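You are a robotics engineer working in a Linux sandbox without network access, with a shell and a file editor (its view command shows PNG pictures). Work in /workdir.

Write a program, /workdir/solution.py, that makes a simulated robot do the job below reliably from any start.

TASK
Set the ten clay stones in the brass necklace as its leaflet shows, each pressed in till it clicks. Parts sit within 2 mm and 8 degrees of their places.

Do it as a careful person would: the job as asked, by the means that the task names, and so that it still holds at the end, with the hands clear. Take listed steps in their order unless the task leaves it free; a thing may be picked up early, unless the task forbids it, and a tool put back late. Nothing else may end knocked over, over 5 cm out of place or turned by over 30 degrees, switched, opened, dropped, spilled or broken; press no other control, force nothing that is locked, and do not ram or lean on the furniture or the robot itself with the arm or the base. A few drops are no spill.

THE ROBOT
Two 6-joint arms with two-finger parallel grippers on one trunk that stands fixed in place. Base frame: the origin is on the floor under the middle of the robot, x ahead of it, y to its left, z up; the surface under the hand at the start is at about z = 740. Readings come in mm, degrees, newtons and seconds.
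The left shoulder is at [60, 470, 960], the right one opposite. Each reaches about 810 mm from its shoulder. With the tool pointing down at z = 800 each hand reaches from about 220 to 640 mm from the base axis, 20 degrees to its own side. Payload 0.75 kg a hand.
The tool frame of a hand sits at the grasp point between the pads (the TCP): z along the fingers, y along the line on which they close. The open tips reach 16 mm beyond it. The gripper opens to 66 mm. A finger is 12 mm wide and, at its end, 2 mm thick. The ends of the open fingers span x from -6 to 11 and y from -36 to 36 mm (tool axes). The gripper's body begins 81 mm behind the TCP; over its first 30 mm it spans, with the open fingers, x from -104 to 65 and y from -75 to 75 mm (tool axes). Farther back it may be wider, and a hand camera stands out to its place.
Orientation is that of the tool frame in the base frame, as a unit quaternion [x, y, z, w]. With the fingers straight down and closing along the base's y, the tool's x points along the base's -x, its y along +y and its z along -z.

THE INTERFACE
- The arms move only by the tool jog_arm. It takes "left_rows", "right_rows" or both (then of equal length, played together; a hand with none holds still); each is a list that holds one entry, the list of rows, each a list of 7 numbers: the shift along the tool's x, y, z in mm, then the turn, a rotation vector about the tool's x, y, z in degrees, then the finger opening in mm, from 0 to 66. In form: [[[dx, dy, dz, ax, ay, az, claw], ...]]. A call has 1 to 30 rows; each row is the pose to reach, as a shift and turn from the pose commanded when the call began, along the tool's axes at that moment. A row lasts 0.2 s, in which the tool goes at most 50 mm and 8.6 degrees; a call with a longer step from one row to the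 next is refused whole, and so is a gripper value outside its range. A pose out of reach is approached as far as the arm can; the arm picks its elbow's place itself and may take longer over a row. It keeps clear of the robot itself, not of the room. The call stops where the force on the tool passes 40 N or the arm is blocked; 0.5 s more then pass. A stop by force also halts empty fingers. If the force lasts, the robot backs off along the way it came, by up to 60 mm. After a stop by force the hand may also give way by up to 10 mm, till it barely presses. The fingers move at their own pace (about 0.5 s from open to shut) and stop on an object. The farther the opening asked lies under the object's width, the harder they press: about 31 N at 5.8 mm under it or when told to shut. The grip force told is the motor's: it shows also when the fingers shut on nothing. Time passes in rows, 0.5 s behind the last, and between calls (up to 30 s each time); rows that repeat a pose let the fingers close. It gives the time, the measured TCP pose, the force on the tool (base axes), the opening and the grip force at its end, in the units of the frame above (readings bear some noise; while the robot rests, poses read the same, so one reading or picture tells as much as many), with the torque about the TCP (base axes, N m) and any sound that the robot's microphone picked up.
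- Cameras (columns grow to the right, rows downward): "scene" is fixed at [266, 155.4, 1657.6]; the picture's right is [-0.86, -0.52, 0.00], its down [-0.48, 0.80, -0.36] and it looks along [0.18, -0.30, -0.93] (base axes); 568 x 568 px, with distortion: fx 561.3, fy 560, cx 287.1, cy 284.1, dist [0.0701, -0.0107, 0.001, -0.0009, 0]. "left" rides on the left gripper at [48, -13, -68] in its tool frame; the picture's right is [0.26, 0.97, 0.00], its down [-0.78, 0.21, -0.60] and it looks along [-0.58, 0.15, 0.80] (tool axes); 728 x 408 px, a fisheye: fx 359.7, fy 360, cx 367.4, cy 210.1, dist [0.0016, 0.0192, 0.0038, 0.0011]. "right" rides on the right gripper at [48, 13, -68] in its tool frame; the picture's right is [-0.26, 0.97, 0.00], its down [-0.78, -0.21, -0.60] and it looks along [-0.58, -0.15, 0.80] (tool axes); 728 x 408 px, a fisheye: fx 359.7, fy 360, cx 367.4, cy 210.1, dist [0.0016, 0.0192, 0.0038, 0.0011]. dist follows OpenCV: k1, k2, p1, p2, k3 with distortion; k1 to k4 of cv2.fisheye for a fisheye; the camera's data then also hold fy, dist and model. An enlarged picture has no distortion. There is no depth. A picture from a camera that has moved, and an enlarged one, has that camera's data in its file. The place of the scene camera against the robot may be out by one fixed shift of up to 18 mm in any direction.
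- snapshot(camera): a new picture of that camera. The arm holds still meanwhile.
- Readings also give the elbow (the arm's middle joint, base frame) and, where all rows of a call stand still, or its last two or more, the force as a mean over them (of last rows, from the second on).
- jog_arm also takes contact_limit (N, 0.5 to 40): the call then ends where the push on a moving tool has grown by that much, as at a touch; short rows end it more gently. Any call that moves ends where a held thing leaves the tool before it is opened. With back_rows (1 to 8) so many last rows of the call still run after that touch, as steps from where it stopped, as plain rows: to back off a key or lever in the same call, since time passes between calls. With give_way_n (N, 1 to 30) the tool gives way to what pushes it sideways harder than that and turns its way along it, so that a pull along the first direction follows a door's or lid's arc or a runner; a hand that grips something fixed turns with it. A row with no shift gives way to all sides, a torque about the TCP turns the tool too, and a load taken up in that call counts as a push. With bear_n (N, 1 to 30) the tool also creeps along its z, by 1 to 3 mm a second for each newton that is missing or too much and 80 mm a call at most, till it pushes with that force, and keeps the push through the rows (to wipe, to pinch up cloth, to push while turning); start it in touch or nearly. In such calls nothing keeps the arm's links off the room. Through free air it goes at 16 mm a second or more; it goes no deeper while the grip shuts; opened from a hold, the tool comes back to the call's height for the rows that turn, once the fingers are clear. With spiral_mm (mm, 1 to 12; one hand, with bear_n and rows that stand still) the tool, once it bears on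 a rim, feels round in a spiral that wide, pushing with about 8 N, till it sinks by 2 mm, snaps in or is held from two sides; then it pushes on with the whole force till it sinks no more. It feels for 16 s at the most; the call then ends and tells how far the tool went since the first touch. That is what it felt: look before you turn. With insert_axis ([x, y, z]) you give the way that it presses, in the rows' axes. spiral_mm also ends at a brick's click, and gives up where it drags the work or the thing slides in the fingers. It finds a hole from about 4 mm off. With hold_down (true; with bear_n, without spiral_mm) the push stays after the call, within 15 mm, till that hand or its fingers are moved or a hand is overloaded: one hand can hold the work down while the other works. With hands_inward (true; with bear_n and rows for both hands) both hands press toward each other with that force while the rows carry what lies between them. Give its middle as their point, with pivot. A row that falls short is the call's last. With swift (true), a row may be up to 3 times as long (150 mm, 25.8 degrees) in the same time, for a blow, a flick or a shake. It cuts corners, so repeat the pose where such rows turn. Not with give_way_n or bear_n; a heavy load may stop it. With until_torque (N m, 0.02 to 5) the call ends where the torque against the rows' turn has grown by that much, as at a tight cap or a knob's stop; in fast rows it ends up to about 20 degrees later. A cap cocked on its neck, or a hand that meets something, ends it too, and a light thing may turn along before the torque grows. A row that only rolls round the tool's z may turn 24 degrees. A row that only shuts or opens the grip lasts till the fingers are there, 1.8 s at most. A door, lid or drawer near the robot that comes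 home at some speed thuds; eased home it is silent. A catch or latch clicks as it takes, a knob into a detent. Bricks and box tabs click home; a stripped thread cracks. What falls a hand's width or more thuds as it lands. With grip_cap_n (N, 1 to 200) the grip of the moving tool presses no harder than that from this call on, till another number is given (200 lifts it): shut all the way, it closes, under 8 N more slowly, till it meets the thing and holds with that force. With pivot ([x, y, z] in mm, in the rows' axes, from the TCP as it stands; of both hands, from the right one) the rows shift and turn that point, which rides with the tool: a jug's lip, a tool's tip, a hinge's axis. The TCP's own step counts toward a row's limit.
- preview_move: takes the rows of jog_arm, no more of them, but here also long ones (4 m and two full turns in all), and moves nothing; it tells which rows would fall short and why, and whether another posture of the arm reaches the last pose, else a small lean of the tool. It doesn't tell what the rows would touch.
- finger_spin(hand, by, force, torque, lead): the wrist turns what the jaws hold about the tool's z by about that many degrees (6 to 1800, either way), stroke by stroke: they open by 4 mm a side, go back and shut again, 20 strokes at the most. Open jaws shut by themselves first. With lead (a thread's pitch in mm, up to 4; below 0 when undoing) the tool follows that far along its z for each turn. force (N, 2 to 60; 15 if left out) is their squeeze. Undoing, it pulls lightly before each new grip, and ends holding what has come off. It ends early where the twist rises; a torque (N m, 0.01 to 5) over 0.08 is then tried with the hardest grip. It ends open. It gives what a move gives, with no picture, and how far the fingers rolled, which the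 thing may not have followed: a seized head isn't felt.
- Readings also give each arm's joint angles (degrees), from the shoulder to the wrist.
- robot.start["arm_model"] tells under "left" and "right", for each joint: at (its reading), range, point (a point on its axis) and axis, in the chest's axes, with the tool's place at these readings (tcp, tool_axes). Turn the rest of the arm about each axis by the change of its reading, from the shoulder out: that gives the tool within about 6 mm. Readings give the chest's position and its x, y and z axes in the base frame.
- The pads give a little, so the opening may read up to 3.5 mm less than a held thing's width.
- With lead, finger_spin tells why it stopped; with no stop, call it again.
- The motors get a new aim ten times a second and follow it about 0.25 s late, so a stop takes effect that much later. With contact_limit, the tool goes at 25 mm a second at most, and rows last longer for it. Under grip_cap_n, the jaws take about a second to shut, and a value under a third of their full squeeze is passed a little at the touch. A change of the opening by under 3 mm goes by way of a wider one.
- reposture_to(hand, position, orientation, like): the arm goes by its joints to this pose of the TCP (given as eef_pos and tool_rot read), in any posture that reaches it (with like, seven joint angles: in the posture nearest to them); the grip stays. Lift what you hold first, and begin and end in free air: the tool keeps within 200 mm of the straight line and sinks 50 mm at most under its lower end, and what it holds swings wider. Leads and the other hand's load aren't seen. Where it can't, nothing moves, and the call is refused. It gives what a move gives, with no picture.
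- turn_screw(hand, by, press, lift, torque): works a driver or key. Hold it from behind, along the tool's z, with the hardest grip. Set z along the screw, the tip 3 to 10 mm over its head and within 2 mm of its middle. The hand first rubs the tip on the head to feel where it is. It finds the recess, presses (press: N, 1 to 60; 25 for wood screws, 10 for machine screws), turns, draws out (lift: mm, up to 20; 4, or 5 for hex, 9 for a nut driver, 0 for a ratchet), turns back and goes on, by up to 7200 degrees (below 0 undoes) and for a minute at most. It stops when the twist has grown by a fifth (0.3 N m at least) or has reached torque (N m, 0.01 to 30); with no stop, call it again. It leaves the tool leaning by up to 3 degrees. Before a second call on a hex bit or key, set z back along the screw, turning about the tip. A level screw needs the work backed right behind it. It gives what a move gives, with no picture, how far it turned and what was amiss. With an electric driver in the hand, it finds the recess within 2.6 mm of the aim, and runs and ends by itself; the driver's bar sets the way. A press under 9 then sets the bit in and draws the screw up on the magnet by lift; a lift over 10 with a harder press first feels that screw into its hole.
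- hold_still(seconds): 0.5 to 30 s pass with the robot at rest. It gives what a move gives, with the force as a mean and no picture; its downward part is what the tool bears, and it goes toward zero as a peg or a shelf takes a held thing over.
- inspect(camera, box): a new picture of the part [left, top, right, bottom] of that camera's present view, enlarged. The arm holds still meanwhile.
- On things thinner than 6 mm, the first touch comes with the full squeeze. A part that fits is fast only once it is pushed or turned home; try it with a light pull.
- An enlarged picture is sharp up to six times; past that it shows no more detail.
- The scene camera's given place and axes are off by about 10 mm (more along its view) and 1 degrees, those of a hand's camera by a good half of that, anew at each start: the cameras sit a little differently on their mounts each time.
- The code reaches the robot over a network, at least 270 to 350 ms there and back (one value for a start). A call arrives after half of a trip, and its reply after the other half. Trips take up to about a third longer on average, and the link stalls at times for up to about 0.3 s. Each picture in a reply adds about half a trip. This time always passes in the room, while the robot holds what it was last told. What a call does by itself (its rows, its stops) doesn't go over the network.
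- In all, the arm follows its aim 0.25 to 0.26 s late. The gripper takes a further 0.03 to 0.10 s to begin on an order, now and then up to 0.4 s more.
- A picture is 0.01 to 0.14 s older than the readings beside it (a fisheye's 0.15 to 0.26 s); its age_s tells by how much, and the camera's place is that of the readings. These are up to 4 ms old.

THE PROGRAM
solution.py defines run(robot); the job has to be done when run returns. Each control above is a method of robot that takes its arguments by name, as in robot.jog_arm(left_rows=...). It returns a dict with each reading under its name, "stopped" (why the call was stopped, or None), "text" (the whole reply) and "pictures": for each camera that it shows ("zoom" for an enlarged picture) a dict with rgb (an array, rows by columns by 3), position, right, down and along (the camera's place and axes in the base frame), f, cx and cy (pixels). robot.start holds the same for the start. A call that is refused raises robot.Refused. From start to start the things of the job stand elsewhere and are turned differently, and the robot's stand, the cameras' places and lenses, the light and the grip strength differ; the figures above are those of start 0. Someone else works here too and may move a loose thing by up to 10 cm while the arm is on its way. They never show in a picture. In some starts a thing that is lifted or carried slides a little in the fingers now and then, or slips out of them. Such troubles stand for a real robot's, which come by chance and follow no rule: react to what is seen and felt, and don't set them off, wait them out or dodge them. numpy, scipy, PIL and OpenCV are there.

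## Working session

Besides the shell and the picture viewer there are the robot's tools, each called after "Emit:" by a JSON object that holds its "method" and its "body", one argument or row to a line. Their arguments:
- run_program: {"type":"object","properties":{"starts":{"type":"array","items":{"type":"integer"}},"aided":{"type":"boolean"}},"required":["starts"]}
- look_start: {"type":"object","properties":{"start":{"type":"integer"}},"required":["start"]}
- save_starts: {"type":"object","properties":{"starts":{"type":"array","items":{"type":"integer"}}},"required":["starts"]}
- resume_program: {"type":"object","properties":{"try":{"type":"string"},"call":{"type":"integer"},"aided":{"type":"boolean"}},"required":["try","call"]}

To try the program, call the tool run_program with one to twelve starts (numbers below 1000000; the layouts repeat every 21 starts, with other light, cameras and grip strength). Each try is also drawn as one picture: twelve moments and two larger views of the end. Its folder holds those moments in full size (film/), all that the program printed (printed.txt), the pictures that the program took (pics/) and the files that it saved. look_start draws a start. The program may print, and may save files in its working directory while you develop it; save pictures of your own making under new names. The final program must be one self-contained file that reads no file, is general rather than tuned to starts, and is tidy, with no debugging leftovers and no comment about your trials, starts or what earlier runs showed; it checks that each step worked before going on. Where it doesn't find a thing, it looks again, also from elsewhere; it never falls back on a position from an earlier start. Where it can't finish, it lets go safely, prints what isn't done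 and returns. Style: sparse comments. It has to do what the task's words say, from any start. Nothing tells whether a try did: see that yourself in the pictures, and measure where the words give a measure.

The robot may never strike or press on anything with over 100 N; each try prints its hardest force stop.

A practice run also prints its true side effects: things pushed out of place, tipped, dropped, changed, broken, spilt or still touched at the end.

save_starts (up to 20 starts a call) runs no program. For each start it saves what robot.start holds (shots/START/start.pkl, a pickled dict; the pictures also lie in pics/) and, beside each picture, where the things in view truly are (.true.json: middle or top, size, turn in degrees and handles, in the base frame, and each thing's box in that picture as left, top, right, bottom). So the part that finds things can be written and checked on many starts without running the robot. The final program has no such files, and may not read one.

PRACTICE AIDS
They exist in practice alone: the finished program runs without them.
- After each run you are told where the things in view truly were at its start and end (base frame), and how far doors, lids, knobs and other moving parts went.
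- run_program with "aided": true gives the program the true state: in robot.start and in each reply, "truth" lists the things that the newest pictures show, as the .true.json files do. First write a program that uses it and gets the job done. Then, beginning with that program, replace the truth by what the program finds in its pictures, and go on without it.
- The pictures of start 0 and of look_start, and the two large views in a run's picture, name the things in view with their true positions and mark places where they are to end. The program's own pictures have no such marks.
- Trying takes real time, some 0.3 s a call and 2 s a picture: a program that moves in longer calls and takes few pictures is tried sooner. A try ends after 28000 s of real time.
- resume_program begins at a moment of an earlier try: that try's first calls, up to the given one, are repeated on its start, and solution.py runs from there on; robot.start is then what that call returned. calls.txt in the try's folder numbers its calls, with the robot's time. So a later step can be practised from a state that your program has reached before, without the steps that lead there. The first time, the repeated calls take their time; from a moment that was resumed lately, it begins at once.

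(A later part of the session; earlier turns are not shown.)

```bash
cd /workdir; ls; ls parts dev runs; cat build.sh; wc -l parts/*; cat parts/10_geometry.py parts/20_parts.py
```

```text
__pycache__
build.sh
dev
mont.py
parts
parts_v0
pics
runs
shots
solution.py
start0
v
dev:
all.json
base0.py
e1.py
e2.py
geo.py
harness.py
kin.pkl
lib.py
mounts.pkl
neck.pkl
prof.pkl
prof2.pkl
stones.pkl
t1.py
t10.py
t11.py
t12.py
t13.py
t14.py
t15.py
t16.py
t17.py
t18.py
t19.py
t2.py
t20.py
t21.py
t22.py
t23.py
t24.py
t25.py
t3.py
t4.py
t5.py
t6.py
t7.py
t8.py
t9.py
util.py

parts:
10_geometry.py
20_parts.py
30_vision.py
40_arm.py
50_necklace.py
60_plan.py
70_bench.py
80_job.py

runs:
002_start1
003_start4
004_start4
005_start1
006_start1
007_start1
008_start16
008_start4
008_start9
009_start4
010_start4
011_start4
#!/bin/bash
# build.sh [extra files...]; with no extra files the dev lines are stripped
cd /workdir
if [ $# -eq 0 ]; then cat parts/*.py | grep -v '#dev$' > solution.py; else cat parts/*.py "$@" > solution.py; fi
(cat parts/*.py; echo 'def note(*a): pass'; echo 'def say(*a): pass') > dev/lib.py; python3 -m py_compile solution.py
   81 parts/10_geometry.py
   93 parts/20_parts.py
  269 parts/30_vision.py
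  232 parts/40_arm.py
   77 parts/50_necklace.py
   98 parts/60_plan.py
  130 parts/70_bench.py
  265 parts/80_job.py
 1245 total
"""Sets the ten clay stones in the brass necklace, in the leaflet's order. Units: mm, degrees, N."""
import re

import cv2
import numpy as np
from scipy.optimize import linear_sum_assignment
from scipy.spatial.transform import Rotation

inv, norm = np.linalg.inv, np.linalg.norm
TABLE, PAD = 740.0, 750.0
RIM, LIP, CUP_FLOOR = 5.0, 3.7, 1.6


class Trouble(Exception):
    """A step did not work out."""


def frame(shift=(0, 0, 0), turn=(0, 0, 0)):
    pose = np.eye(4)
    pose[:3, :3] = cv2.Rodrigues(np.radians(np.asarray(turn, float)))[0]
    pose[:3, 3] = shift
    return pose


def screw(six):
    return frame(six[:3], six[3:])


def unscrew(pose):
    return np.r_[pose[:3, 3], Rotation.from_matrix(pose[:3, :3]).as_rotvec(degrees=True)]


def level(x, y, z, yaw=0.0):
    return frame((x, y, z), (0, 0, yaw))


def raised(pose, height):
    return frame((0, 0, height)) @ pose


def yaw_of(pose):
    return np.degrees(np.arctan2(pose[1, 0] - pose[0, 1], pose[0, 0] + pose[1, 1]))


def tilt_of(pose):
    return np.degrees(np.arccos(np.clip(pose[2, 2], -1, 1)))


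def wrap(angle, period=360.0):
    return (angle + period / 2) % period - period / 2


def apply(pose, points):
    return np.asarray(points) @ pose[:3, :3].T + pose[:3, 3]


def unit(vectors):
    return vectors / (norm(vectors, axis=-1, keepdims=True) + 1e-12)


def spread(*sigmas):
    return np.diag(np.square(np.array(sigmas, float)))


def compass(count):
    angles = (np.arange(count) + 0.5) * 2 * np.pi / count
    return np.c_[np.cos(angles), np.sin(angles)]


def lift(flat, z):
    return np.c_[flat, np.full(len(flat), z)]


def resample(loop, values, count):
    """Picks values at even steps along a closed line."""
    loop, values = np.vstack([loop, loop[:1]]), np.vstack([values, values[:1]])
    run = np.r_[0, np.cumsum(norm(np.diff(loop, axis=0), axis=1))]
    steps = (np.arange(count) + 0.5) / count * run[-1]
    return np.column_stack([np.interp(steps, run, column) for column in values.T])


class Kind:
    """A kind of stone. Its frame lies in its underside, with x along a petal, the long axis or the tip."""

    # Inset from the outline and height, up the stone's side.
    PROFILE = ((0.0, 0.9), (0.0, 7.8), (0.09, 8.45), (0.35, 9.07), (0.77, 9.6), (1.32, 10.0), (1.95, 10.27), (2.64, 10.36))

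    def __init__(self, name, outline, period, grips, colour=None, tints=(), petal=None):
        self.name, self.period, self.colour = name, period, colour
        self.grips = np.array(grips)
        self.tints = np.array(tints, 'f4')
        self.normals = compass(360)
        self.outline = outline(self.normals)
        self.radius = norm(self.outline, axis=1).max()
        self.area = cv2.contourArea(self.outline.astype('f4'))
        self.middle = np.array([cv2.moments(self.outline.astype('f4'))['m10'] / self.area, 0, 0])
        self.body = np.vstack([lift((self.outline - inset * self.normals)[::3], z) for inset, z in self.PROFILE])
        self.petal_length = petal[0] if petal else 0
        if petal:
            self.petals = self.flower(*petal)
            self.body = np.vstack([self.body, self.petals[0]])

    def flower(self, length, *half_widths):
        shares = np.array([0.3, 0.45, 0.6, 0.75, 0.88, 0.96, 1.0])
        half = np.c_[shares * length, np.r_[half_widths, 0], 11.85 - 0.58 * shares ** 2]
        line = np.vstack([half, half[-2::-1] * (1, -1, 1)])
        along = np.tile(np.diff(line, axis=0), (2, 1))
        points = np.tile(line[:-1], (2, 1)) + along * np.repeat((0.25, 0.75), len(line) - 1)[:, None]
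        return [np.vstack([apply(level(0, 0, 0, turn), each) for turn in range(0, 360, self.period)])
                for each in (points, points + 0.01 * along, points + 0.01 * np.cross((0, 0, 1), along))]

    def rim(self, gap):
        """Points and outward normals of the outline, moved out by gap."""
        edge = self.outline + gap * self.normals
        count = int(cv2.arcLength(edge.astype('f4'), True) / 1.3)
        both = resample(edge, np.c_[edge, self.normals], count)
        return both[:, :2], both[:, 2:]

    def width(self, angle):
        """Width between the fingers for a hand turned by this angle against the stone."""
        return np.ptp(self.outline @ np.array([-np.sin(np.radians(angle)), np.cos(np.radians(angle))]), axis=0)


def disc(radius):
    return lambda n: radius * n


def square(half, corner):
    return lambda n: np.sign(n) * (half - corner) + corner * n


def oval(*half):
    return lambda n: n * np.square(half) / norm(n * half, axis=1, keepdims=True)


def teardrop(radius, reach, tip):
    return lambda n: np.where(tip + reach * n[:, :1] > radius, tip * n + (reach, 0), radius * n)


TURNS = range(0, 360, 9)
LARGE = Kind('large daisy', disc(17.0), 45, TURNS, petal=(12.5, 1.32, 1.76, 2.02, 1.98, 1.64, 0.96))
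SMALL = Kind('small daisy', disc(12.5), 72, TURNS, petal=(9.25, 1.55, 2.11, 2.38, 2.38, 1.99, 1.17))
PINK = Kind('pink square', square(9.5, 4.15), 90, (0, 90, 180, 270), (0.47, 0.19, 0.34), [(0.7, -1.0, 0.3)])
TEAL = Kind('teal oval', oval(11.5, 8.0), 180, (0, 180), (0.16, 0.43, 0.41), [(-1.0, 0.5, 0.5)])
YELLOW = Kind('yellow round', disc(7.5), 9, TURNS, (0.49, 0.42, 0.09), [(0.7, 0.3, -1.0), (-1.6, 2.3, -0.9)])
PURPLE = Kind('purple teardrop', teardrop(11.5, 15.95, 3.15), 360, (0, 9, 18, 162, 171, 180, 189, 198, 342, 351),
              (0.28, 0.22, 0.51), [(0.0, -0.9, 1.0)])
KINDS = LARGE, SMALL, PINK, TEAL, YELLOW, PURPLE
TABLE_COLOUR = np.array([106, 125, 109], 'f4')

# The settings in the leaflet's order. The necklace's x points from the pendant to the ring's gap.
SETTINGS = ((LARGE, -43.5, 0.0),
            (SMALL, -30.37, 35.86), (SMALL, -30.37, -35.86),
            (PINK, -8.72, 61.27), (PINK, -8.72, -61.27),
            (TEAL, 20.65, 72.42), (TEAL, 20.65, -72.42),
            (YELLOW, 47.78, 73.56), (YELLOW, 47.78, -73.56),
            (PURPLE, -88.28, 0.0))
RIM_WIDTH, FOOT, WIRE = 2.42, 0.4, 1.55
RING = lift(62.35 * compass(160)[7:-7] + (40.0, 0), 1.7)
CUPS = [(lift(kind.rim(RIM_WIDTH)[0] + (x, y), RIM), lift(kind.rim(RIM_WIDTH)[1], 0)) for kind, x, y in SETTINGS]

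# Corners of the finger on the tool's +y side, with y counted from its inner face.
FINGER_TIP = np.array([(-1.25, -0.07, 15.95), (8.55, 0.02, 16.05), (8.55, 1.89, 16.05), (-1.25, 1.89, 15.95)])
FINGER_WAIST = np.array([(-12.1, 2.95, -14.1), (14.55, 0.0, -13.9), (14.55, 15.06, -13.9), (-12.1, 15.06, -14.1)])


def fingers(corners, opening):
    return [(corners + (0, opening / 2, 0)) * (1, side, 1) for side in (1, -1)]


def seat(index, turn=0.0):
    return level(*SETTINGS[index][1:], CUP_FLOOR, turn)
```

```bash
cd /workdir; cat parts/30_vision.py
```

```text
def picture_pose(picture):
    u, _, vt = np.linalg.svd(np.c_[picture['right'], picture['down'], picture['along']])
    pose = frame(picture['position'])
    pose[:3, :3] = u @ vt
    return pose


class View:
    """An enlarged, undistorted picture of a hand's camera."""

    def __init__(self, picture, arm):
        self.arm, self.opening = arm, arm.width
        self.rgb = cv2.GaussianBlur(picture['rgb'] * arm.gain, (0, 0), 0.7)
        self.focal, self.centre = picture['f'], np.array([picture['cx'], picture['cy']])
        self.joints = arm.ik(picture_pose(picture) @ inv(arm.given_mount))
        self.clear = np.zeros(self.rgb.shape[:2], 'u1')
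        self.clear[4:-4, 4:-4] = 1
        self.open = self.clear.copy()
        if arm.mount is not None:
            corners = np.vstack([FINGER_TIP, FINGER_TIP + 2.1 * (FINGER_WAIST - FINGER_TIP)])
            for finger in fingers(corners, self.opening):
                self.cover(self.clear, apply(inv(arm.mount), finger), 0.6)

    @property
    def camera(self):
        return self.arm.true_pose(self.joints) @ self.arm.mount

    def project(self, points):
        return points[..., :2] / np.maximum(points[..., 2:], 1.0) * self.focal + self.centre

    def cover(self, mask, points, margin):
        """Clears the mask where a convex body (camera frame) hides the view."""
        hull = cv2.convexHull(np.clip(self.project(points), -9000, 9000).round().astype('i4'))
        cv2.fillConvexPoly(mask, hull, 0)
        cv2.polylines(mask, [hull], True, 0, int(2 * margin * self.focal / 100) + 3)

    def sample(self, image, pixels, mode=cv2.INTER_LINEAR):
        pixels = np.clip(pixels, -9000, 9000).astype('f4')
        return cv2.remap(image, pixels[..., 0], pixels[..., 1], mode)

    def brass(self):
        return 1.5 * np.sqrt(self.rgb[..., 0] + 10) - 1.2 * np.sqrt(self.rgb[..., 2] + 10)


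class Edges:
    """Edges of a model in one view. They run from bright inside to dark outside in the given image.

    shape(pose) gives the model's edge points and, for each, a point ahead on the edge and a point outside it.
    Points between the heights in wall tell nothing about the model's height.
    """

    def __init__(self, view, image, mask, shape, faintest, wall=(0, 0)):
        self.view, self.image, self.mask = view, image, mask
        self.shape, self.faintest, self.wall = shape, faintest, wall

    def find(self, pose, reach):
        view = self.view
        points, ahead, outside = self.shape(pose)
        at = view.project(apply(pose, points))
        along = unit(view.project(apply(pose, ahead)) - at)
        across = along[:, ::-1] * (1, -1)
        across *= np.sign(((view.project(apply(pose, outside)) - at) * across).sum(1))[:, None]
        step = max(0.5, reach / 30)
        offsets = np.arange(-reach - 2 * step, reach + 2.1 * step, step)
        lines = at[:, None] + offsets[:, None] * across[:, None]
        profile = sum(view.sample(self.image, lines + k * along[:, None]) for k in (-1.5, 0, 1.5)) / 3
        clear = view.sample(self.mask, lines, cv2.INTER_NEAREST) > 0
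        slope = (profile[:, :-2] - profile[:, 2:]) / (2 * step)
        left, mid, right = slope[:, :-2], slope[:, 1:-1], slope[:, 2:]
        offsets = offsets[2:-2]
        peaks = mid * ((mid >= left) & (mid >= right) & clear[:, :-4] & clear[:, 4:])
        best = np.arange(len(at)), np.argmax(peaks * np.exp(-0.5 * (offsets / reach) ** 2), axis=1)
        bend = np.minimum(left[best] - 2 * mid[best] + right[best], -1e-9)
        offset = offsets[best[1]] + step * np.clip(0.5 * (left[best] - right[best]) / bend, -1, 1)
        visible = clear[:, clear.shape[1] // 2]
        found = visible & (peaks[best] > self.faintest)
        return points[found], (at + offset[:, None] * across)[found], across[found], visible.sum()


class Fit:
    """The pose of a model in the camera frame that best explains its edges, near a guess of known covariance."""

    def __init__(self, edges, guess, covariance, reaches):
        self.pose, prior = guess, inv(covariance)
        for reach in reaches:
            found = [each.find(self.pose, reach) for each in edges]
            scale = max(reach / 4, 0.6)
            for _ in range(4):
                parts = [self.linearise(each, *f[:3]) for each, f in zip(edges, found)]
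                miss, slopes = np.concatenate([p[0] for p in parts]), np.vstack([p[1] for p in parts])
                weights = 1 / (1 + (miss / scale) ** 2) / (1.5 * scale) ** 2
                information = prior + slopes.T @ (slopes * weights[:, None])
                pull = slopes.T @ (weights * miss) - prior @ unscrew(inv(guess) @ self.pose)
                self.pose = self.pose @ screw(np.linalg.solve(information, pull))
        self.covariance = inv(information)
        self.change = unscrew(inv(guess) @ self.pose)
        self.matched = int((abs(miss) < reaches[-1] / 2).sum())
        self.share = self.matched / max(sum(f[3] for f in found), 1)

    def linearise(self, edges, points, pixels, across):
        view, seen = edges.view, apply(self.pose, points)
        miss = ((pixels - view.project(seen)) * across).sum(1)
        slope = np.c_[across, -(across * seen[:, :2]).sum(1) / seen[:, 2]] * view.focal / seen[:, 2:]
        slope = slope @ self.pose[:3, :3]
        slope[(points[:, 2] > edges.wall[0]) & (points[:, 2] < edges.wall[1]), 2] = 0
        return miss, np.c_[slope, np.radians(np.cross(points, slope))]


def finger_edges(view):
    lines = ((FINGER_WAIST[0], FINGER_TIP[0], 30, (0, -1, 0)), (FINGER_TIP[0], FINGER_TIP[1], 12, (0, -1, 0)),
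             (FINGER_TIP[2], FINGER_WAIST[2], 30, (1, 0, 0)))
    points = np.vstack([np.linspace(a, b, n + 4)[2:-2] for a, b, n, _ in lines])
    ahead = points + np.vstack([np.tile(0.01 * (b - a), (n, 1)) for a, b, n, _ in lines])
    outside = points + np.vstack([np.tile(out, (n, 1)) for _, _, n, out in lines])
    shape = [np.vstack(fingers(each, view.opening)) for each in (points, ahead, outside)]
    return Edges(view, -np.sqrt(view.rgb[..., 1] + 10), view.open, lambda pose: shape, 0.3)


def brass_edges(view, pose, mask):
    """The outline of the cups and the ring against the pad."""
    eye, bare = inv(pose)[:3, 3], mask.copy()
    for cup, _ in CUPS:
        view.cover(bare, apply(pose, np.vstack([cup, cup * (1, 1, 0)])), 0)
    tangents = np.gradient(RING, axis=0)
    sides = unit(np.cross(tangents, RING - eye))
    for piece in np.array_split(np.hstack([RING + WIRE * sides, RING - WIRE * sides]), len(RING) // 5):
        view.cover(bare, apply(pose, piece.reshape(-1, 3)), 0)
    cups, normals = (np.vstack(each) for each in zip(*CUPS))
    cups[((eye - cups) * normals).sum(1) > 0, 2] = FOOT
    points = np.vstack([cups, RING + WIRE * sides, RING - WIRE * sides])
    along = np.vstack([np.cross((0, 0, 1), normals), tangents, tangents])
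    outward = np.vstack([normals, sides, -sides])
    beside = view.project(apply(pose, points + (1.2 + 3 * pose[2, 3] / view.focal) * outward))
    keep = view.sample(bare, beside[None], cv2.INTER_NEAREST)[0] > 0
    shape = [each[keep] for each in (points, points + 0.1 * along, points + 0.1 * outward)]
    return Edges(view, view.brass(), mask, lambda _: shape, 0.3)


def above_lip(kind, pose):
    """The part of a stone's body that stands out of a cup, for its pose against the necklace."""
    body = kind.body.copy()
    body[:, 2] += np.maximum(LIP - apply(pose, body)[:, 2], 0)
    return body


def stone_edges(view, kind, mask, necklace=None):
    """Petals or outline of a stone. With the necklace's pose given, the stone is seen against its brass."""
    def outline(pose):
        body = kind.body if necklace is None else above_lip(kind, inv(necklace) @ pose)
        pixels = view.project(apply(pose, body))
        hull = cv2.convexHull(pixels.astype('f4'), returnPoints=False)[:, 0]
        line = resample(pixels[hull], body[hull], 960)
        return line[::8], line[1::8], line[::8] + 0.02 * (line[::8] - (0, 0, 6))
    if kind.petal_length:
        return Edges(view, np.sqrt(view.rgb[..., 2] + 10), mask, lambda pose: kind.petals, 0.3)
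    return Edges(view, view.rgb @ kind.tints[0 if necklace is None else -1], mask, outline, 2.5, (1.0, 7.0))


def landmark_edges(view, kind, mask, necklace, place):
    """The edges of a stone that is set at a place of the necklace, as part of the necklace."""
    edges = stone_edges(view, kind, mask, necklace)
    shape = [apply(place, each)[::2] for each in edges.shape(necklace @ place)]
    return Edges(view, edges.image, mask, lambda _: shape, edges.faintest)


def fit_stone(view, kind, guesses, covariance, reach, mask=None, necklace=None):
    """The best fit of a stone from guesses in the camera frame, each right within reach. None if there is none."""
    edges = stone_edges(view, kind, view.clear if mask is None else mask, necklace)
    scale = view.focal / guesses[0][2, 3]
    reaches = np.maximum(np.geomspace(reach, 0.45, 4) * scale, 2)
    fit = max((Fit([edges], guess, covariance, reaches) for guess in guesses), key=lambda each: each.matched)
    note('stonefit', kind.name, fit.pose, fit.matched, fit.share, guesses, necklace)  #dev
    return fit if fit.matched >= 30 and fit.share > 0.7 else None


def ground_points(centre, half, step, z):
    steps = np.arange(-half, half + step / 2, step)
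    x, y = np.meshgrid(centre[0] + steps, centre[1] + steps, indexing='ij')
    return np.dstack([x, y, np.full_like(x, z)])


def search_necklace(view, guess, filled, turns, scales):
    """Coarse pose of the necklace in the camera frame, within 200 mm of the guess."""
    step, half = 1.5, 150
    red, green, blue = cv2.split(view.rgb)
    brass = ((red > 1.35 * blue + 6) & (red > green)).astype('f4') - 0.3
    pixels = view.project(apply(guess, ground_points((0, 0), 330, step, RIM - 1)))
    ground = view.sample(brass * view.clear, pixels)
    best = -np.inf, None
    for turn in turns:
        for scale in scales:
            def drawn(points):
                return (apply(level(0, 0, 0, turn), points)[:, 1::-1] * scale / step + half / step).round().astype('i4')
            template = np.zeros((int(2 * half / step) + 1,) * 2, 'f4')
            cv2.polylines(template, [drawn(RING)], False, 1, 2)
            for index, (kind, x, y) in enumerate(SETTINGS):
                cup = drawn(lift(kind.outline[::6] + RIM_WIDTH * kind.normals[::6] + (x, y), 0))
                if index in filled:
                    cv2.polylines(template, [cup], True, 0.6, 2)
                else:
                    cv2.fillPoly(template, [cup], 1)
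            _, score, _, (column, row) = cv2.minMaxLoc(cv2.matchTemplate(ground, template, cv2.TM_CCORR))
            if score > best[0]:
                pose = guess @ level(row * step + half - 330, column * step + half - 330, 0, turn)
                pose[:3, 3] /= scale
                best = score, pose
    return best[1]


class Ground:
    """A view laid flat on a level plane, at one pixel to the millimetre."""

    def __init__(self, view, centre, half, z):
        self.view, self.points = view, ground_points(centre, half, 1.0, z)
        seen = apply(inv(view.camera), self.points)
        pixels = view.project(seen)
        self.clear = (view.sample(view.clear, pixels, cv2.INTER_NEAREST) > 0) & (norm(seen, axis=2) < 430)
        blur = max(0.4 * view.focal / max(np.median(norm(seen, axis=2)), 120) - 0.7, 0.01)
        self.rgb = view.sample(cv2.GaussianBlur(view.rgb, (0, 0), blur), pixels)
        self.light = self.rgb.sum(2)
        self.colour = self.rgb / (self.light[..., None] + 1)
        green = self.colour @ np.array([-1, 2, -1], 'f4')
        self.table = self.clear & (cv2.blur(green, (3, 3)) > 0.055) & (self.colour[..., 2] > 0.25) & (self.light > 90)

    def blobs(self, kind):
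        """Places and turns at which a coloured stone may lie."""
        mask = self.clear & (norm(self.colour - kind.colour, axis=2) < 0.1) & (self.light > 60)
        mask = cv2.morphologyEx(mask.astype('u1'), cv2.MORPH_OPEN, np.ones((3, 3), 'u1'))
        _, _, stats, middles = cv2.connectedComponentsWithStats(mask)
        for area, (column, row) in zip(stats[1:, cv2.CC_STAT_AREA], middles[1:].round().astype(int)):
            if 0.55 < area / kind.area < 3.5:
                yield row, column, range(0, kind.period, 30)

    def flowers(self, kind):
        """Places and turns at which a daisy may lie, from the rhythm of its petals."""
        count, half = 360 // kind.period, int(kind.petal_length)
        x, y = np.mgrid[-half:half + 1, -half:half + 1]
        ring = (abs(np.hypot(x, y) / kind.petal_length - 0.68) < 0.22).astype('f4')
        ring /= ring.sum()
        wave = ring * np.exp(1j * count * np.arctan2(y, x))
        wave -= ring * wave.sum()
        real, imaginary, mean = (cv2.filter2D(self.light, -1, k.astype('f4')) for k in (wave.real, wave.imag, ring))
        contrast = np.sqrt(np.maximum(cv2.filter2D(self.light ** 2, -1, ring) - mean ** 2, 0))
        score = (np.hypot(real, imaginary) / (contrast + 0.1 * mean + 5) * self.clear).astype('f4')
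        for row, column in np.argwhere((score > 0.3) & (score == cv2.dilate(score, np.ones((15, 15), 'u1')))):
            yield row, column, [np.degrees(np.arctan2(imaginary[row, column], real[row, column])) / count]

    def on_paper(self, row, column, kind):
        around = (np.array([row, column]) + (kind.radius + 9) * compass(24)).round().astype(int)
        around = tuple(np.clip(around, 0, len(self.light) - 1).T)
        paper = self.clear & ~self.table & (self.light > 200)
        return paper[around].sum() > 0.5 * self.clear[around].sum()

    def stones(self, kind, floor):
        """True poses of the stones of a kind in this view; floor gives the height of the ground at a place."""
        camera, found = self.view.camera, []
        for row, column, turns in self.flowers(kind) if kind.petal_length else self.blobs(kind):
            if self.on_paper(row, column, kind):
                continue
            ray = self.points[row, column] - camera[:3, 3]
            z = floor(self.points[row, column])
            x, y, _ = camera[:3, 3] + ray * (z + (11 if kind.petal_length else 5) - camera[2, 3]) / ray[2]
            guesses = [inv(camera) @ level(x, y, z, turn) @ frame(-kind.middle) for turn in turns]
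            fit = fit_stone(self.view, kind, guesses, spread(3, 3, 1.2, 0.3, 0.3, 15), 1.5 if kind.petal_length else 3)
            if fit and abs(fit.change[2]) < 3.5 and norm(fit.change[3:5]) < 3:
                found.append(camera @ fit.pose)
        return found
```

```bash
cd /workdir; cat parts/40_arm.py parts/50_necklace.py parts/60_plan.py
```

```text
def turned(axis, degrees):
    """Rotation matrices about y (axis 1) or z (axis 2), for any array of angles."""
    cos, sin = np.cos(np.radians(degrees)), np.sin(np.radians(degrees))
    a, b = (axis + 1) % 3, (axis + 2) % 3
    matrix = np.zeros(np.shape(degrees) + (3, 3))
    matrix[..., axis, axis] = 1
    matrix[..., a, a], matrix[..., b, b], matrix[..., a, b], matrix[..., b, a] = cos, cos, -sin, sin
    return matrix


def tool_pose(position, yaw, pitch=0.0):
    """Fingers down; the camera looks toward yaw, and a pitch below zero leans the tips that way."""
    axes = turned(2, yaw) @ turned(1, 180.0 + np.asarray(pitch))
    pose = np.zeros(axes.shape[:-2] + (4, 4))
    pose[..., :3, :3], pose[..., :3, 3], pose[..., 3, 3] = axes, position, 1
    return pose


HAND_BODY = np.array([(x, side * y, z) for side in (1, -1) for x, y, z in
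                      ((-113, 25, -115), (-103, 25, -92), (-80, 25, -135), (25, 75, -81), (-25, 75, -81), (65, 20, -72))])
TRUNK_X, TRUNK_TOP, LEAFLET_LEAN = 195.0, 875.0, 0.52
WIDE, MIDDLE, NARROW = (160, 0, 568, 408), (200, 0, 528, 328), (225, 30, 505, 310)


def body_points(pose):
    return np.einsum('...ij,kj->...ki', pose[..., :3, :3], HAND_BODY) + pose[..., None, :3, 3]


def forward_reach(pose):
    """How far ahead the foot of the leaning leaflet must be for the hand to stay off it."""
    body = body_points(pose)
    aside = abs(body[..., 1] - pose[..., None, 1, 3])
    return (body[..., 0] - LEAFLET_LEAN * (body[..., 2] - TABLE) + 0.23 * aside).max(-1)


def trunk_overlap(pose):
    body = body_points(pose)
    return np.clip(np.minimum(TRUNK_X - body[..., 0], TRUNK_TOP - body[..., 2]).max(-1), 0, None)


class Arm:
    """One arm: its kinematics, the errors of its readings and the slack that friction leaves in its joints."""

    # Offsets of the six joints, then a shift and turn of the base, then of the tool.
    ERRORS = (0.5, 0.5, 0.5, 3, 3, 3, 8, 8, 5, 0.4, 0.4, 0.4, 1.5, 1, 1.5, 0.2, 0.3, 0.2)
    SLACK = np.array([(-0.13, -2.2, -0.4, -0.16, -0.16, -0.16), (0.13, 0.0, 0.4, 0.16, 0.16, 0.16)])
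    STIFFNESS = np.array([3.3, 4.0, 3.9, 0.3, 2.5, 0.3])  # N m per degree
    WORK_CENTRE = frame((450, -50, PAD))

    def __init__(self, robot, side):
        self.robot, self.side, self.sign = robot, side, 1 if side == 'left' else -1
        model = robot.start['arm_model'][side]
        points = np.array(model['point'])
        upper = points[3] - points[1]
        self.shoulder = points[1] + robot.start['chest position']
        self.upper, self.fore, self.hand = norm(upper), norm(points[5] - points[3]), norm(model['tcp'] - points[5])
        outward = np.cross(model['axis'][1], (0, 0, 1))
        self.bend = np.degrees(np.arctan2(upper @ outward, upper[2])) - model['at'][1]
        self.sounds = []
        self.take(robot.start)
        self.given_mount = inv(self.fk(self.joints)) @ picture_pose(robot.start['pictures'][side])
        self.mount, self.gain, self.errors = None, np.ones(3, 'f4'), np.zeros(len(self.ERRORS))
        self.aim, self.opening = self.joints.copy(), 66.0
        self.slack, self.heading, self.moved = self.SLACK.copy(), np.ones(6, int), np.zeros(6)
        self.fence = 510.0

    def take(self, reply):
        pose = frame(reply[self.side + '_eef_pos'])
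        pose[:3, :3] = Rotation.from_quat(reply[self.side + '_tool_rot']).as_matrix()
        self.joints, self.reply = self.ik(pose), reply
        self.width = reply[self.side + '_gripper_width']
        self.sounds += re.findall('[a-z]+', reply.get('heard') or '')
        if reply.get('heard') or reply['stopped']: say('   !!', reply.get('heard'), reply['stopped'])  #dev

    def fk(self, q):
        waist = turned(2, q[0])
        forearm = waist @ turned(1, q[1] + q[2])
        pose = np.eye(4)
        pose[:3, :3] = forearm @ turned(2, q[3]) @ turned(1, q[4]) @ turned(2, q[5])
        pose[:3, 3] = (self.shoulder + self.upper * (waist @ turned(1, q[1] + self.bend))[:, 2]
                       + self.fore * forearm[:, 2] + self.hand * pose[:3, 2])
        return pose

    def wrist(self, pose):
        return pose[..., :3, 3] - self.hand * pose[..., :3, 2] - self.shoulder

    def ik(self, pose):
        """Elbow-up joint angles, for one pose or an array of them."""
        wrist = self.wrist(pose)
        reach = np.clip(norm(wrist, axis=-1), 100, self.upper + self.fore - 2)
        slope = np.degrees(np.arctan2(norm(wrist[..., :2], axis=-1), wrist[..., 2]))
        waist = np.degrees(np.arctan2(wrist[..., 1], wrist[..., 0]))
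        upper, fore = (np.degrees(np.arccos((a * a + reach ** 2 - b * b) / (2 * a * reach)))
                       for a, b in ((self.upper, self.fore), (self.fore, self.upper)))
        hand = np.swapaxes(turned(2, waist) @ turned(1, slope + fore), -1, -2) @ pose[..., :3, :3]
        angles = (np.arctan2(hand[..., 1, 2], hand[..., 0, 2]), np.arccos(np.clip(hand[..., 2, 2], -1, 1)),
                  np.arctan2(hand[..., 2, 1], -hand[..., 2, 0]))
        return np.stack([waist, slope - upper - self.bend, upper + fore + self.bend, *np.degrees(angles)], axis=-1)

    def true_pose(self, q, errors=None):
        errors = self.errors if errors is None else errors
        base = self.WORK_CENTRE @ screw(errors[6:12]) @ inv(self.WORK_CENTRE)
        return base @ self.fk(q + errors[:6]) @ screw(errors[12:])

    def joints_for(self, pose):
        base = self.WORK_CENTRE @ screw(self.errors[6:12]) @ inv(self.WORK_CENTRE)
        return self.ik(inv(base) @ pose @ inv(screw(self.errors[12:]))) - self.errors[:6]

    @property
    def pose(self):
        return self.true_pose(self.joints)

    def jacobian(self, point):
        """Shift of a point of the tool and turn of the tool, per degree of each joint."""
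        here = self.pose @ frame(point)
        moved = [self.true_pose(self.joints + 0.01 * each) @ frame(point) for each in np.eye(6)]
        return np.array([np.r_[(m - here)[:3, 3], unscrew(m @ inv(here))[3:]] for m in moved]).T / 0.01

    def play(self, aims, holds=1, **options):
        """Commands the joint angles one after the other."""
        steps, last = [], self.aim
        for aim in aims:
            leap = unscrew(inv(self.fk(last)) @ self.fk(aim))
            count = int(max(norm(leap[:3]) / 42, norm(leap[3:]) / 7.8)) + 1
            steps += list(np.linspace(last, aim, count + 1)[1:])
            last = aim
        steps += [last] * holds
        for first in range(0, len(steps), 21):
            back = inv(self.fk(self.aim))
            rows = [unscrew(back @ self.fk(q)).tolist() + [self.opening] for q in steps[first:first + 21]]
            self.take(self.robot.jog_arm(**{self.side + '_rows': [rows]}, **options))
            if self.reply['stopped']:
                self.aim, self.moved = self.joints.copy(), np.zeros(6)
                raise Trouble(f'the {self.side} arm was stopped: {self.reply["stopped"]}')
            self.aim = steps[first:first + 21][-1]

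    def follow(self, path, free=True):
        """Goes through the joint angles, leading each joint by the slack for the way it turns."""
        self.learn_slack()
        start, last, aims = self.joints, self.joints.copy(), []
        aim = self.aim
        for q in path:
            moves = abs(q - last) > 0.025
            self.heading = np.where(moves, q > last, self.heading)
            last = np.where(moves, q, last)
            aim = np.where(moves, q + self.slack[self.heading, range(6)], aim)
            aims.append(aim)
        self.play(aims)
        self.moved = free * (abs(np.array(path) - start).max(0) > 0.025)
        note('follow', self.side, start, np.array(path), self.aim, self.joints, self.heading, self.slack, free)  #dev

    def learn_slack(self):
        """Corrects the slack by how far the joints that last moved freely came to rest from their aims."""
        lag = self.moved * (self.aim - self.joints - self.slack[self.heading, range(6)])
        edge = self.slack[self.heading, range(6)] + 0.7 * lag
        usual = np.ptp(self.SLACK, axis=0)
        width = np.clip(np.ptp(self.slack, axis=0) + 0.25 * lag * (2 * self.heading - 1), 0.6 * usual, 1.8 * usual)
        self.slack = np.array([edge - self.heading * width, edge + (1 - self.heading) * width])
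        self.moved = np.zeros(6)

    def nudge(self, goal, point, free=True):
        """A small, exact move of a point of the tool, by as few of the heavy joints as will do."""
        miss = np.r_[apply(goal, point) - apply(self.pose, point), unscrew(goal @ inv(self.pose))[3:]]
        weights = np.array([1, 1, 0.7, 0.6, 0.6, 0.5])
        slopes, miss = self.jacobian(point) * weights[:, None], miss * weights
        choices = []
        for heavy in np.ndindex(2, 2, 2):
            used = slopes * np.r_[heavy, 1, 1, 1]
            step = np.linalg.solve(used.T @ used + 0.01 * np.eye(6), used.T @ miss)
            cost = norm(used @ step - miss) ** 2 + np.dot(heavy, (0.5, 0.2 if step[1] > 0 else 6, 0.6))
            choices.append((cost, step))
        self.follow([self.joints + min(choices, key=lambda choice: choice[0])[1]], free)

    def lean(self, force, point):
        """Leads the joints so that a point of the tool presses straight down by so much more."""
        self.learn_slack()
        self.play([self.aim - np.degrees(self.jacobian(point)[2]) / 1000 * force / self.STIFFNESS], holds=2)

    def line(self, start, pose, pace):
        """Joint angles for a straight move of the tips that keeps the hand off the leaflet and the trunk."""
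        end, first = self.joints_for(pose), self.true_pose(start)
        count = int(max(norm((pose - first)[:3, 3]) / pace, abs(end - start).max() / 5)) + 1
        fences = [max(self.fence, forward_reach(each)) for each in (first, pose)]
        path = []
        for share in np.arange(1, count) / count:
            share = (share + (1 - np.cos(np.pi * share)) / 2) / 2
            between = self.true_pose(start + share * (end - start))
            between[:3, 3] = (first + share * (pose - first))[:3, 3]
            between[0, 3] -= max(forward_reach(between) - np.interp(share, (0, 1), fences), 0)
            between[[0, 2], 3] += trunk_overlap(between)
            path.append(self.joints_for(between))
        return path + [end]

    def move(self, *poses, pace=28):
        path = [self.joints]
        for pose in poses:
            path += self.line(path[-1], pose, pace)
        self.follow(path[1:])

    def travel(self, pose, height=PAD + 55):
        """Goes up to the given height, across, and down to the pose."""
        here = self.pose
        height = max(height, pose[2, 3] + 14)
        up = [raised(here, height - here[2, 3])] if here[2, 3] < height - 8 else []
        self.move(*up, raised(pose, height - pose[2, 3]), pose)

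    def grip(self, opening, **options):
        self.opening = float(opening)
        self.play([], holds=1, **options)

    def look(self, box=WIDE):
        view = View(self.robot.inspect(camera=self.side, box=list(box))['pictures']['zoom'], self)
        self.joints = view.joints
        note('look', self.side, self.joints, self.errors, self.mount, self.gain, self.width, self.aim)  #dev
        return view

    def find_mount(self):
        """Finds the camera's true place on the hand from the outline of the fingers."""
        edges = []
        for opening in (24, 62):
            self.grip(opening)
            edges.append(finger_edges(self.look()))
        tries = [Fit(edges, inv(frame(shift) @ self.given_mount), spread(6, 6, 6, 0.7, 0.7, 0.7), (50, 35, 22, 14, 8, 4, 2, 2))
                 for shift in ((4, 0, 0), (-4, 0, 0), (12, 0, 0), (4, 8, 0), (4, -8, 0), (4, 0, 8), (4, 0, -8))]
        best = max(tries, key=lambda fit: fit.matched)
        if best.share < 0.6:
            return False
        self.mount = inv(best.pose)
        self.gain *= TABLE_COLOUR / np.median(edges[-1].view.rgb[:220, 120:600], axis=(0, 1))
        return True


class Necklace:
    """Tracks the necklace's place together with the errors of both arms, in one Kalman filter."""

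    VIEW_NOISE = spread(0.4, 0.4, 0.4, 0.08, 0.08, 0.08)

    def __init__(self, arms):
        self.arms, self.filled = arms, {}
        self.place = np.r_[Arm.WORK_CENTRE[:2, 3], 0.0]
        self.covariance = spread(100, 100, 10, *Arm.ERRORS * len(arms))

    @property
    def pose(self):
        return level(*self.place[:2], PAD, self.place[2])

    def loosen(self, shift, turn):
        self.covariance[:3, :3] += spread(shift, shift, turn)

    def columns(self, arm):
        first = 3 + len(Arm.ERRORS) * self.arms.index(arm)
        return np.r_[0:3, first:first + len(Arm.ERRORS)]

    def predict(self, view):
        """The necklace's pose in the camera frame, its slopes over the filter's state, and its covariance."""
        arm = view.arm

        def seen(state):
            camera = arm.true_pose(view.joints, state[3:-6]) @ screw(state[-6:]) @ arm.mount
            return inv(camera) @ level(*state[:2], PAD, state[2])
        state = np.r_[self.place, arm.errors, np.zeros(6)]
        pose = seen(state)
        slopes = np.array([unscrew(inv(pose) @ seen(state + 0.01 * each)) for each in np.eye(len(state))]).T / 0.01
        wide = np.zeros((6, len(self.covariance)))
        wide[:, self.columns(arm)] = slopes[:, :-6]
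        return pose, wide, wide @ self.covariance @ wide.T + slopes[:, -6:] @ self.VIEW_NOISE @ slopes[:, -6:].T

    def edges(self, view, pose, mask):
        """The edges of the stones already set, nearest first, and of the brass that they leave in view."""
        edges = []
        for index in sorted(self.filled, key=lambda each: norm((pose @ seat(each))[:3, 3])):
            kind, place = SETTINGS[index][0], self.filled[index]
            edges.append(landmark_edges(view, kind, mask.copy(), pose, place))
            view.cover(mask, apply(pose @ place, above_lip(kind, place)), 0.4)
        return edges + [brass_edges(view, pose, mask)]

    def measure(self, view, hidden=None, search=False):
        """Fits the necklace in the view, but for what a body at the hidden points covers. None where it doesn't fit."""
        pose, _, covariance = self.predict(view)
        covariance = covariance + spread(1.5, 1.5, 0.3, 0.1, 0.1, 0.7)
        passes = [(14, 9, 5, 3, 3)]
        if search:
            pose = search_necklace(view, pose, self.filled, range(-40, 41, 4), (0.88, 0.94, 1.0, 1.06, 1.12))
            covariance = covariance + spread(3, 3, 3, 0.1, 0.1, 3)
            passes = [(20, 14, 9, 5), (8, 5, 3, 2.5)]
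        mask = view.clear.copy()
        if hidden is not None:
            view.cover(mask, hidden, 0.6)
        for reaches in passes:
            fit = Fit(self.edges(view, pose, mask.copy()), pose, covariance, reaches)
            pose = fit.pose
        note('neckfit', fit.pose, fit.matched, fit.share, fit.change, dict(self.filled), hidden)  #dev
        return fit if fit.matched > 30 and fit.share > 0.55 else None

    def learn(self, view, fit):
        """Updates the filter with a fit, relinearising where the step is large."""
        step = np.zeros(len(self.covariance))
        for _ in range(4):
            pose, slopes, covariance = self.predict(view)
            gain = self.covariance @ slopes.T @ inv(covariance + fit.covariance)
            change = gain @ (unscrew(inv(pose) @ fit.pose) + slopes @ step) - step
            step += change
            self.place += change[:3]
            for arm in self.arms:
                arm.errors += change[self.columns(arm)[3:]]
        self.covariance -= gain @ slopes @ self.covariance
        self.covariance = (self.covariance + self.covariance.T) / 2


PITCHES = np.arange(-36, 37, 4)
YAWS = np.arange(0, 360, 9)
GRIP_HEIGHT = 3.6
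BLOCKED, REGRASP = 100.0, 12.0


def grasp_pose(place, yaw, pitch):
    """Tool pose that holds a stone standing at the place, with the fingertips clear of a setting's rim."""
    pose = tool_pose((0, 0, 0), yaw, pitch)
    near, far = FINGER_TIP[1, 0], FINGER_TIP[0, 0]
    along = (near + far) / 2 - 4.3 * np.clip(np.asarray(pitch) / 15, -1, 1)
    slope = pose[..., 2, 0]
    pose[..., :3, 3] = place - pose[..., :3, 0] * along[..., None] - pose[..., :3, 2] * 16
    pose[..., 2, 3] += GRIP_HEIGHT - np.minimum((near - along) * slope, (far - along) * slope)
    return pose


def strain(arm, poses, fence):
    """How awkward tool poses are for an arm."""
    def over(value, limit, scale):
        return (np.maximum(value - limit, 0) / scale) ** 2
    reach, q = norm(arm.wrist(poses), axis=-1), arm.ik(poses)
    blocked = (reach > 601) | (q[..., 4] < 18) | (q[..., 4] > 120) | (abs(q[..., 5]) > 162) | (abs(q[..., 3]) > 100)
    return (BLOCKED * blocked + over(reach, 565, 14) + over(45, q[..., 4], 9) + (q[..., 5] / 150) ** 2
            + over(forward_reach(poses), fence, 4) + over(trunk_overlap(poses), 0, 3)
            + over(TABLE + 55, body_points(poses)[..., 2].min(-1), 10))


def vantage(arms, point, distance, turn=0.0):
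    """An arm and a tool pose that see the point from the distance, turned against the line from the shoulder."""
    yaws, pitches = np.meshgrid(YAWS, PITCHES)
    options = []
    for arm in arms:
        sight = arm.given_mount[:3, 3] + distance * np.array([-0.4, 0.11 * arm.sign, 0.91])
        poses = tool_pose((0, 0, 0), yaws, pitches)
        poses[..., :3, 3] = point - poses[..., :3, :3] @ sight
        bearing = np.degrees(np.arctan2(*(point - arm.shoulder)[1::-1]))
        costs = strain(arm, poses, arm.fence) + (pitches / 12) ** 2 + (wrap(yaws - bearing - turn) / 20) ** 2
        best = np.unravel_index(np.argmin(costs), costs.shape)
        options.append((costs[best], arm, poses[best]))
    return min(options, key=lambda option: option[0])[1:]


def finger_room(kind, place, yaws, obstacles):
    """Free width beside the stone for the fingers, at each yaw of the hand."""
    offsets = np.vstack([obstacles, [(1e3, 1e3)]]) - place[:2]
    offsets = np.einsum('nij,ki->nkj', turned(2, yaws)[:, :2, :2], offsets)
    return np.where(abs(offsets[..., 0]) < 12, abs(offsets[..., 1]), 1e3).min(1) - kind.width(0) / 2


class Stop:
    """A place where a stone is picked up or put down, with the cost of each arm, yaw and pitch there."""

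    def __init__(self, arms, kind, pose, obstacles, setting=None):
        self.pose, self.setting = pose, setting
        yaws = yaw_of(pose) + YAWS
        poses = grasp_pose(pose[:3, 3], yaws[:, None] + 0 * PITCHES, 0 * yaws[:, None] + PITCHES)
        self.room = finger_room(kind, pose[:3, 3], yaws, obstacles)
        cramped = (np.maximum(15 - self.room, 0) / 3.5) ** 2 + 2 * np.maximum(7 - self.room, 0) ** 2
        self.costs = np.array([strain(arm, poses, max(arm.fence, pose[0, 3] + 20)) for arm in arms]) + cramped[:, None]


class Hop:
    """One carry: an arm grips a stone at an angle and pitch, and puts it down at a stop with a given turn."""

    def __init__(self, cost, arm, grip, pitch, stop, turn):
        self.cost, self.arm, self.grip, self.pitch, self.stop, self.turn = cost, arm, grip, pitch, stop, turn

    def grasp(self, stone_pose):
        return grasp_pose(stone_pose[:3, 3], yaw_of(stone_pose) + self.grip, self.pitch)


def plan(arms, kind, start, goal, rests):
    """The first hop of the cheapest way from the start to the goal, by way of two rests at most."""
    count = len(YAWS)
    grips = kind.grips // 9

    def hops(source, source_turns, target, remaining):
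        turns = np.flatnonzero(np.isfinite(remaining))
        pick = source.costs[:, (np.array(source_turns)[:, None] + grips) % count] + (PITCHES / 16) ** 2
        put = target.costs[:, (turns[:, None] + grips) % count] + remaining[turns, None, None]
        return pick[:, :, None] + put[:, None], turns

    ends = [(goal, np.where(YAWS % kind.period == 0, 0, np.inf))]
    for _ in range(3):
        options = []
        for stop, remaining in ends:
            costs, turns = hops(start, [0], stop, remaining)
            arm, _, turn, grip, pitch = np.unravel_index(np.argmin(costs), costs.shape)
            options.append(Hop(costs.min(), arms[arm], kind.grips[grip], PITCHES[pitch], stop, YAWS[turns[turn]]))
        best = min(options, key=lambda hop: hop.cost)
        if best.cost < REGRASP * (1.5 if len(ends) == 1 else 3):
            break
        ends = ends[:1] + [(rest, REGRASP + np.min([hops(rest, range(count), *end)[0].min((0, 2, 3, 4)) for end in ends], 0))
                           for rest in rests]
    return best
```

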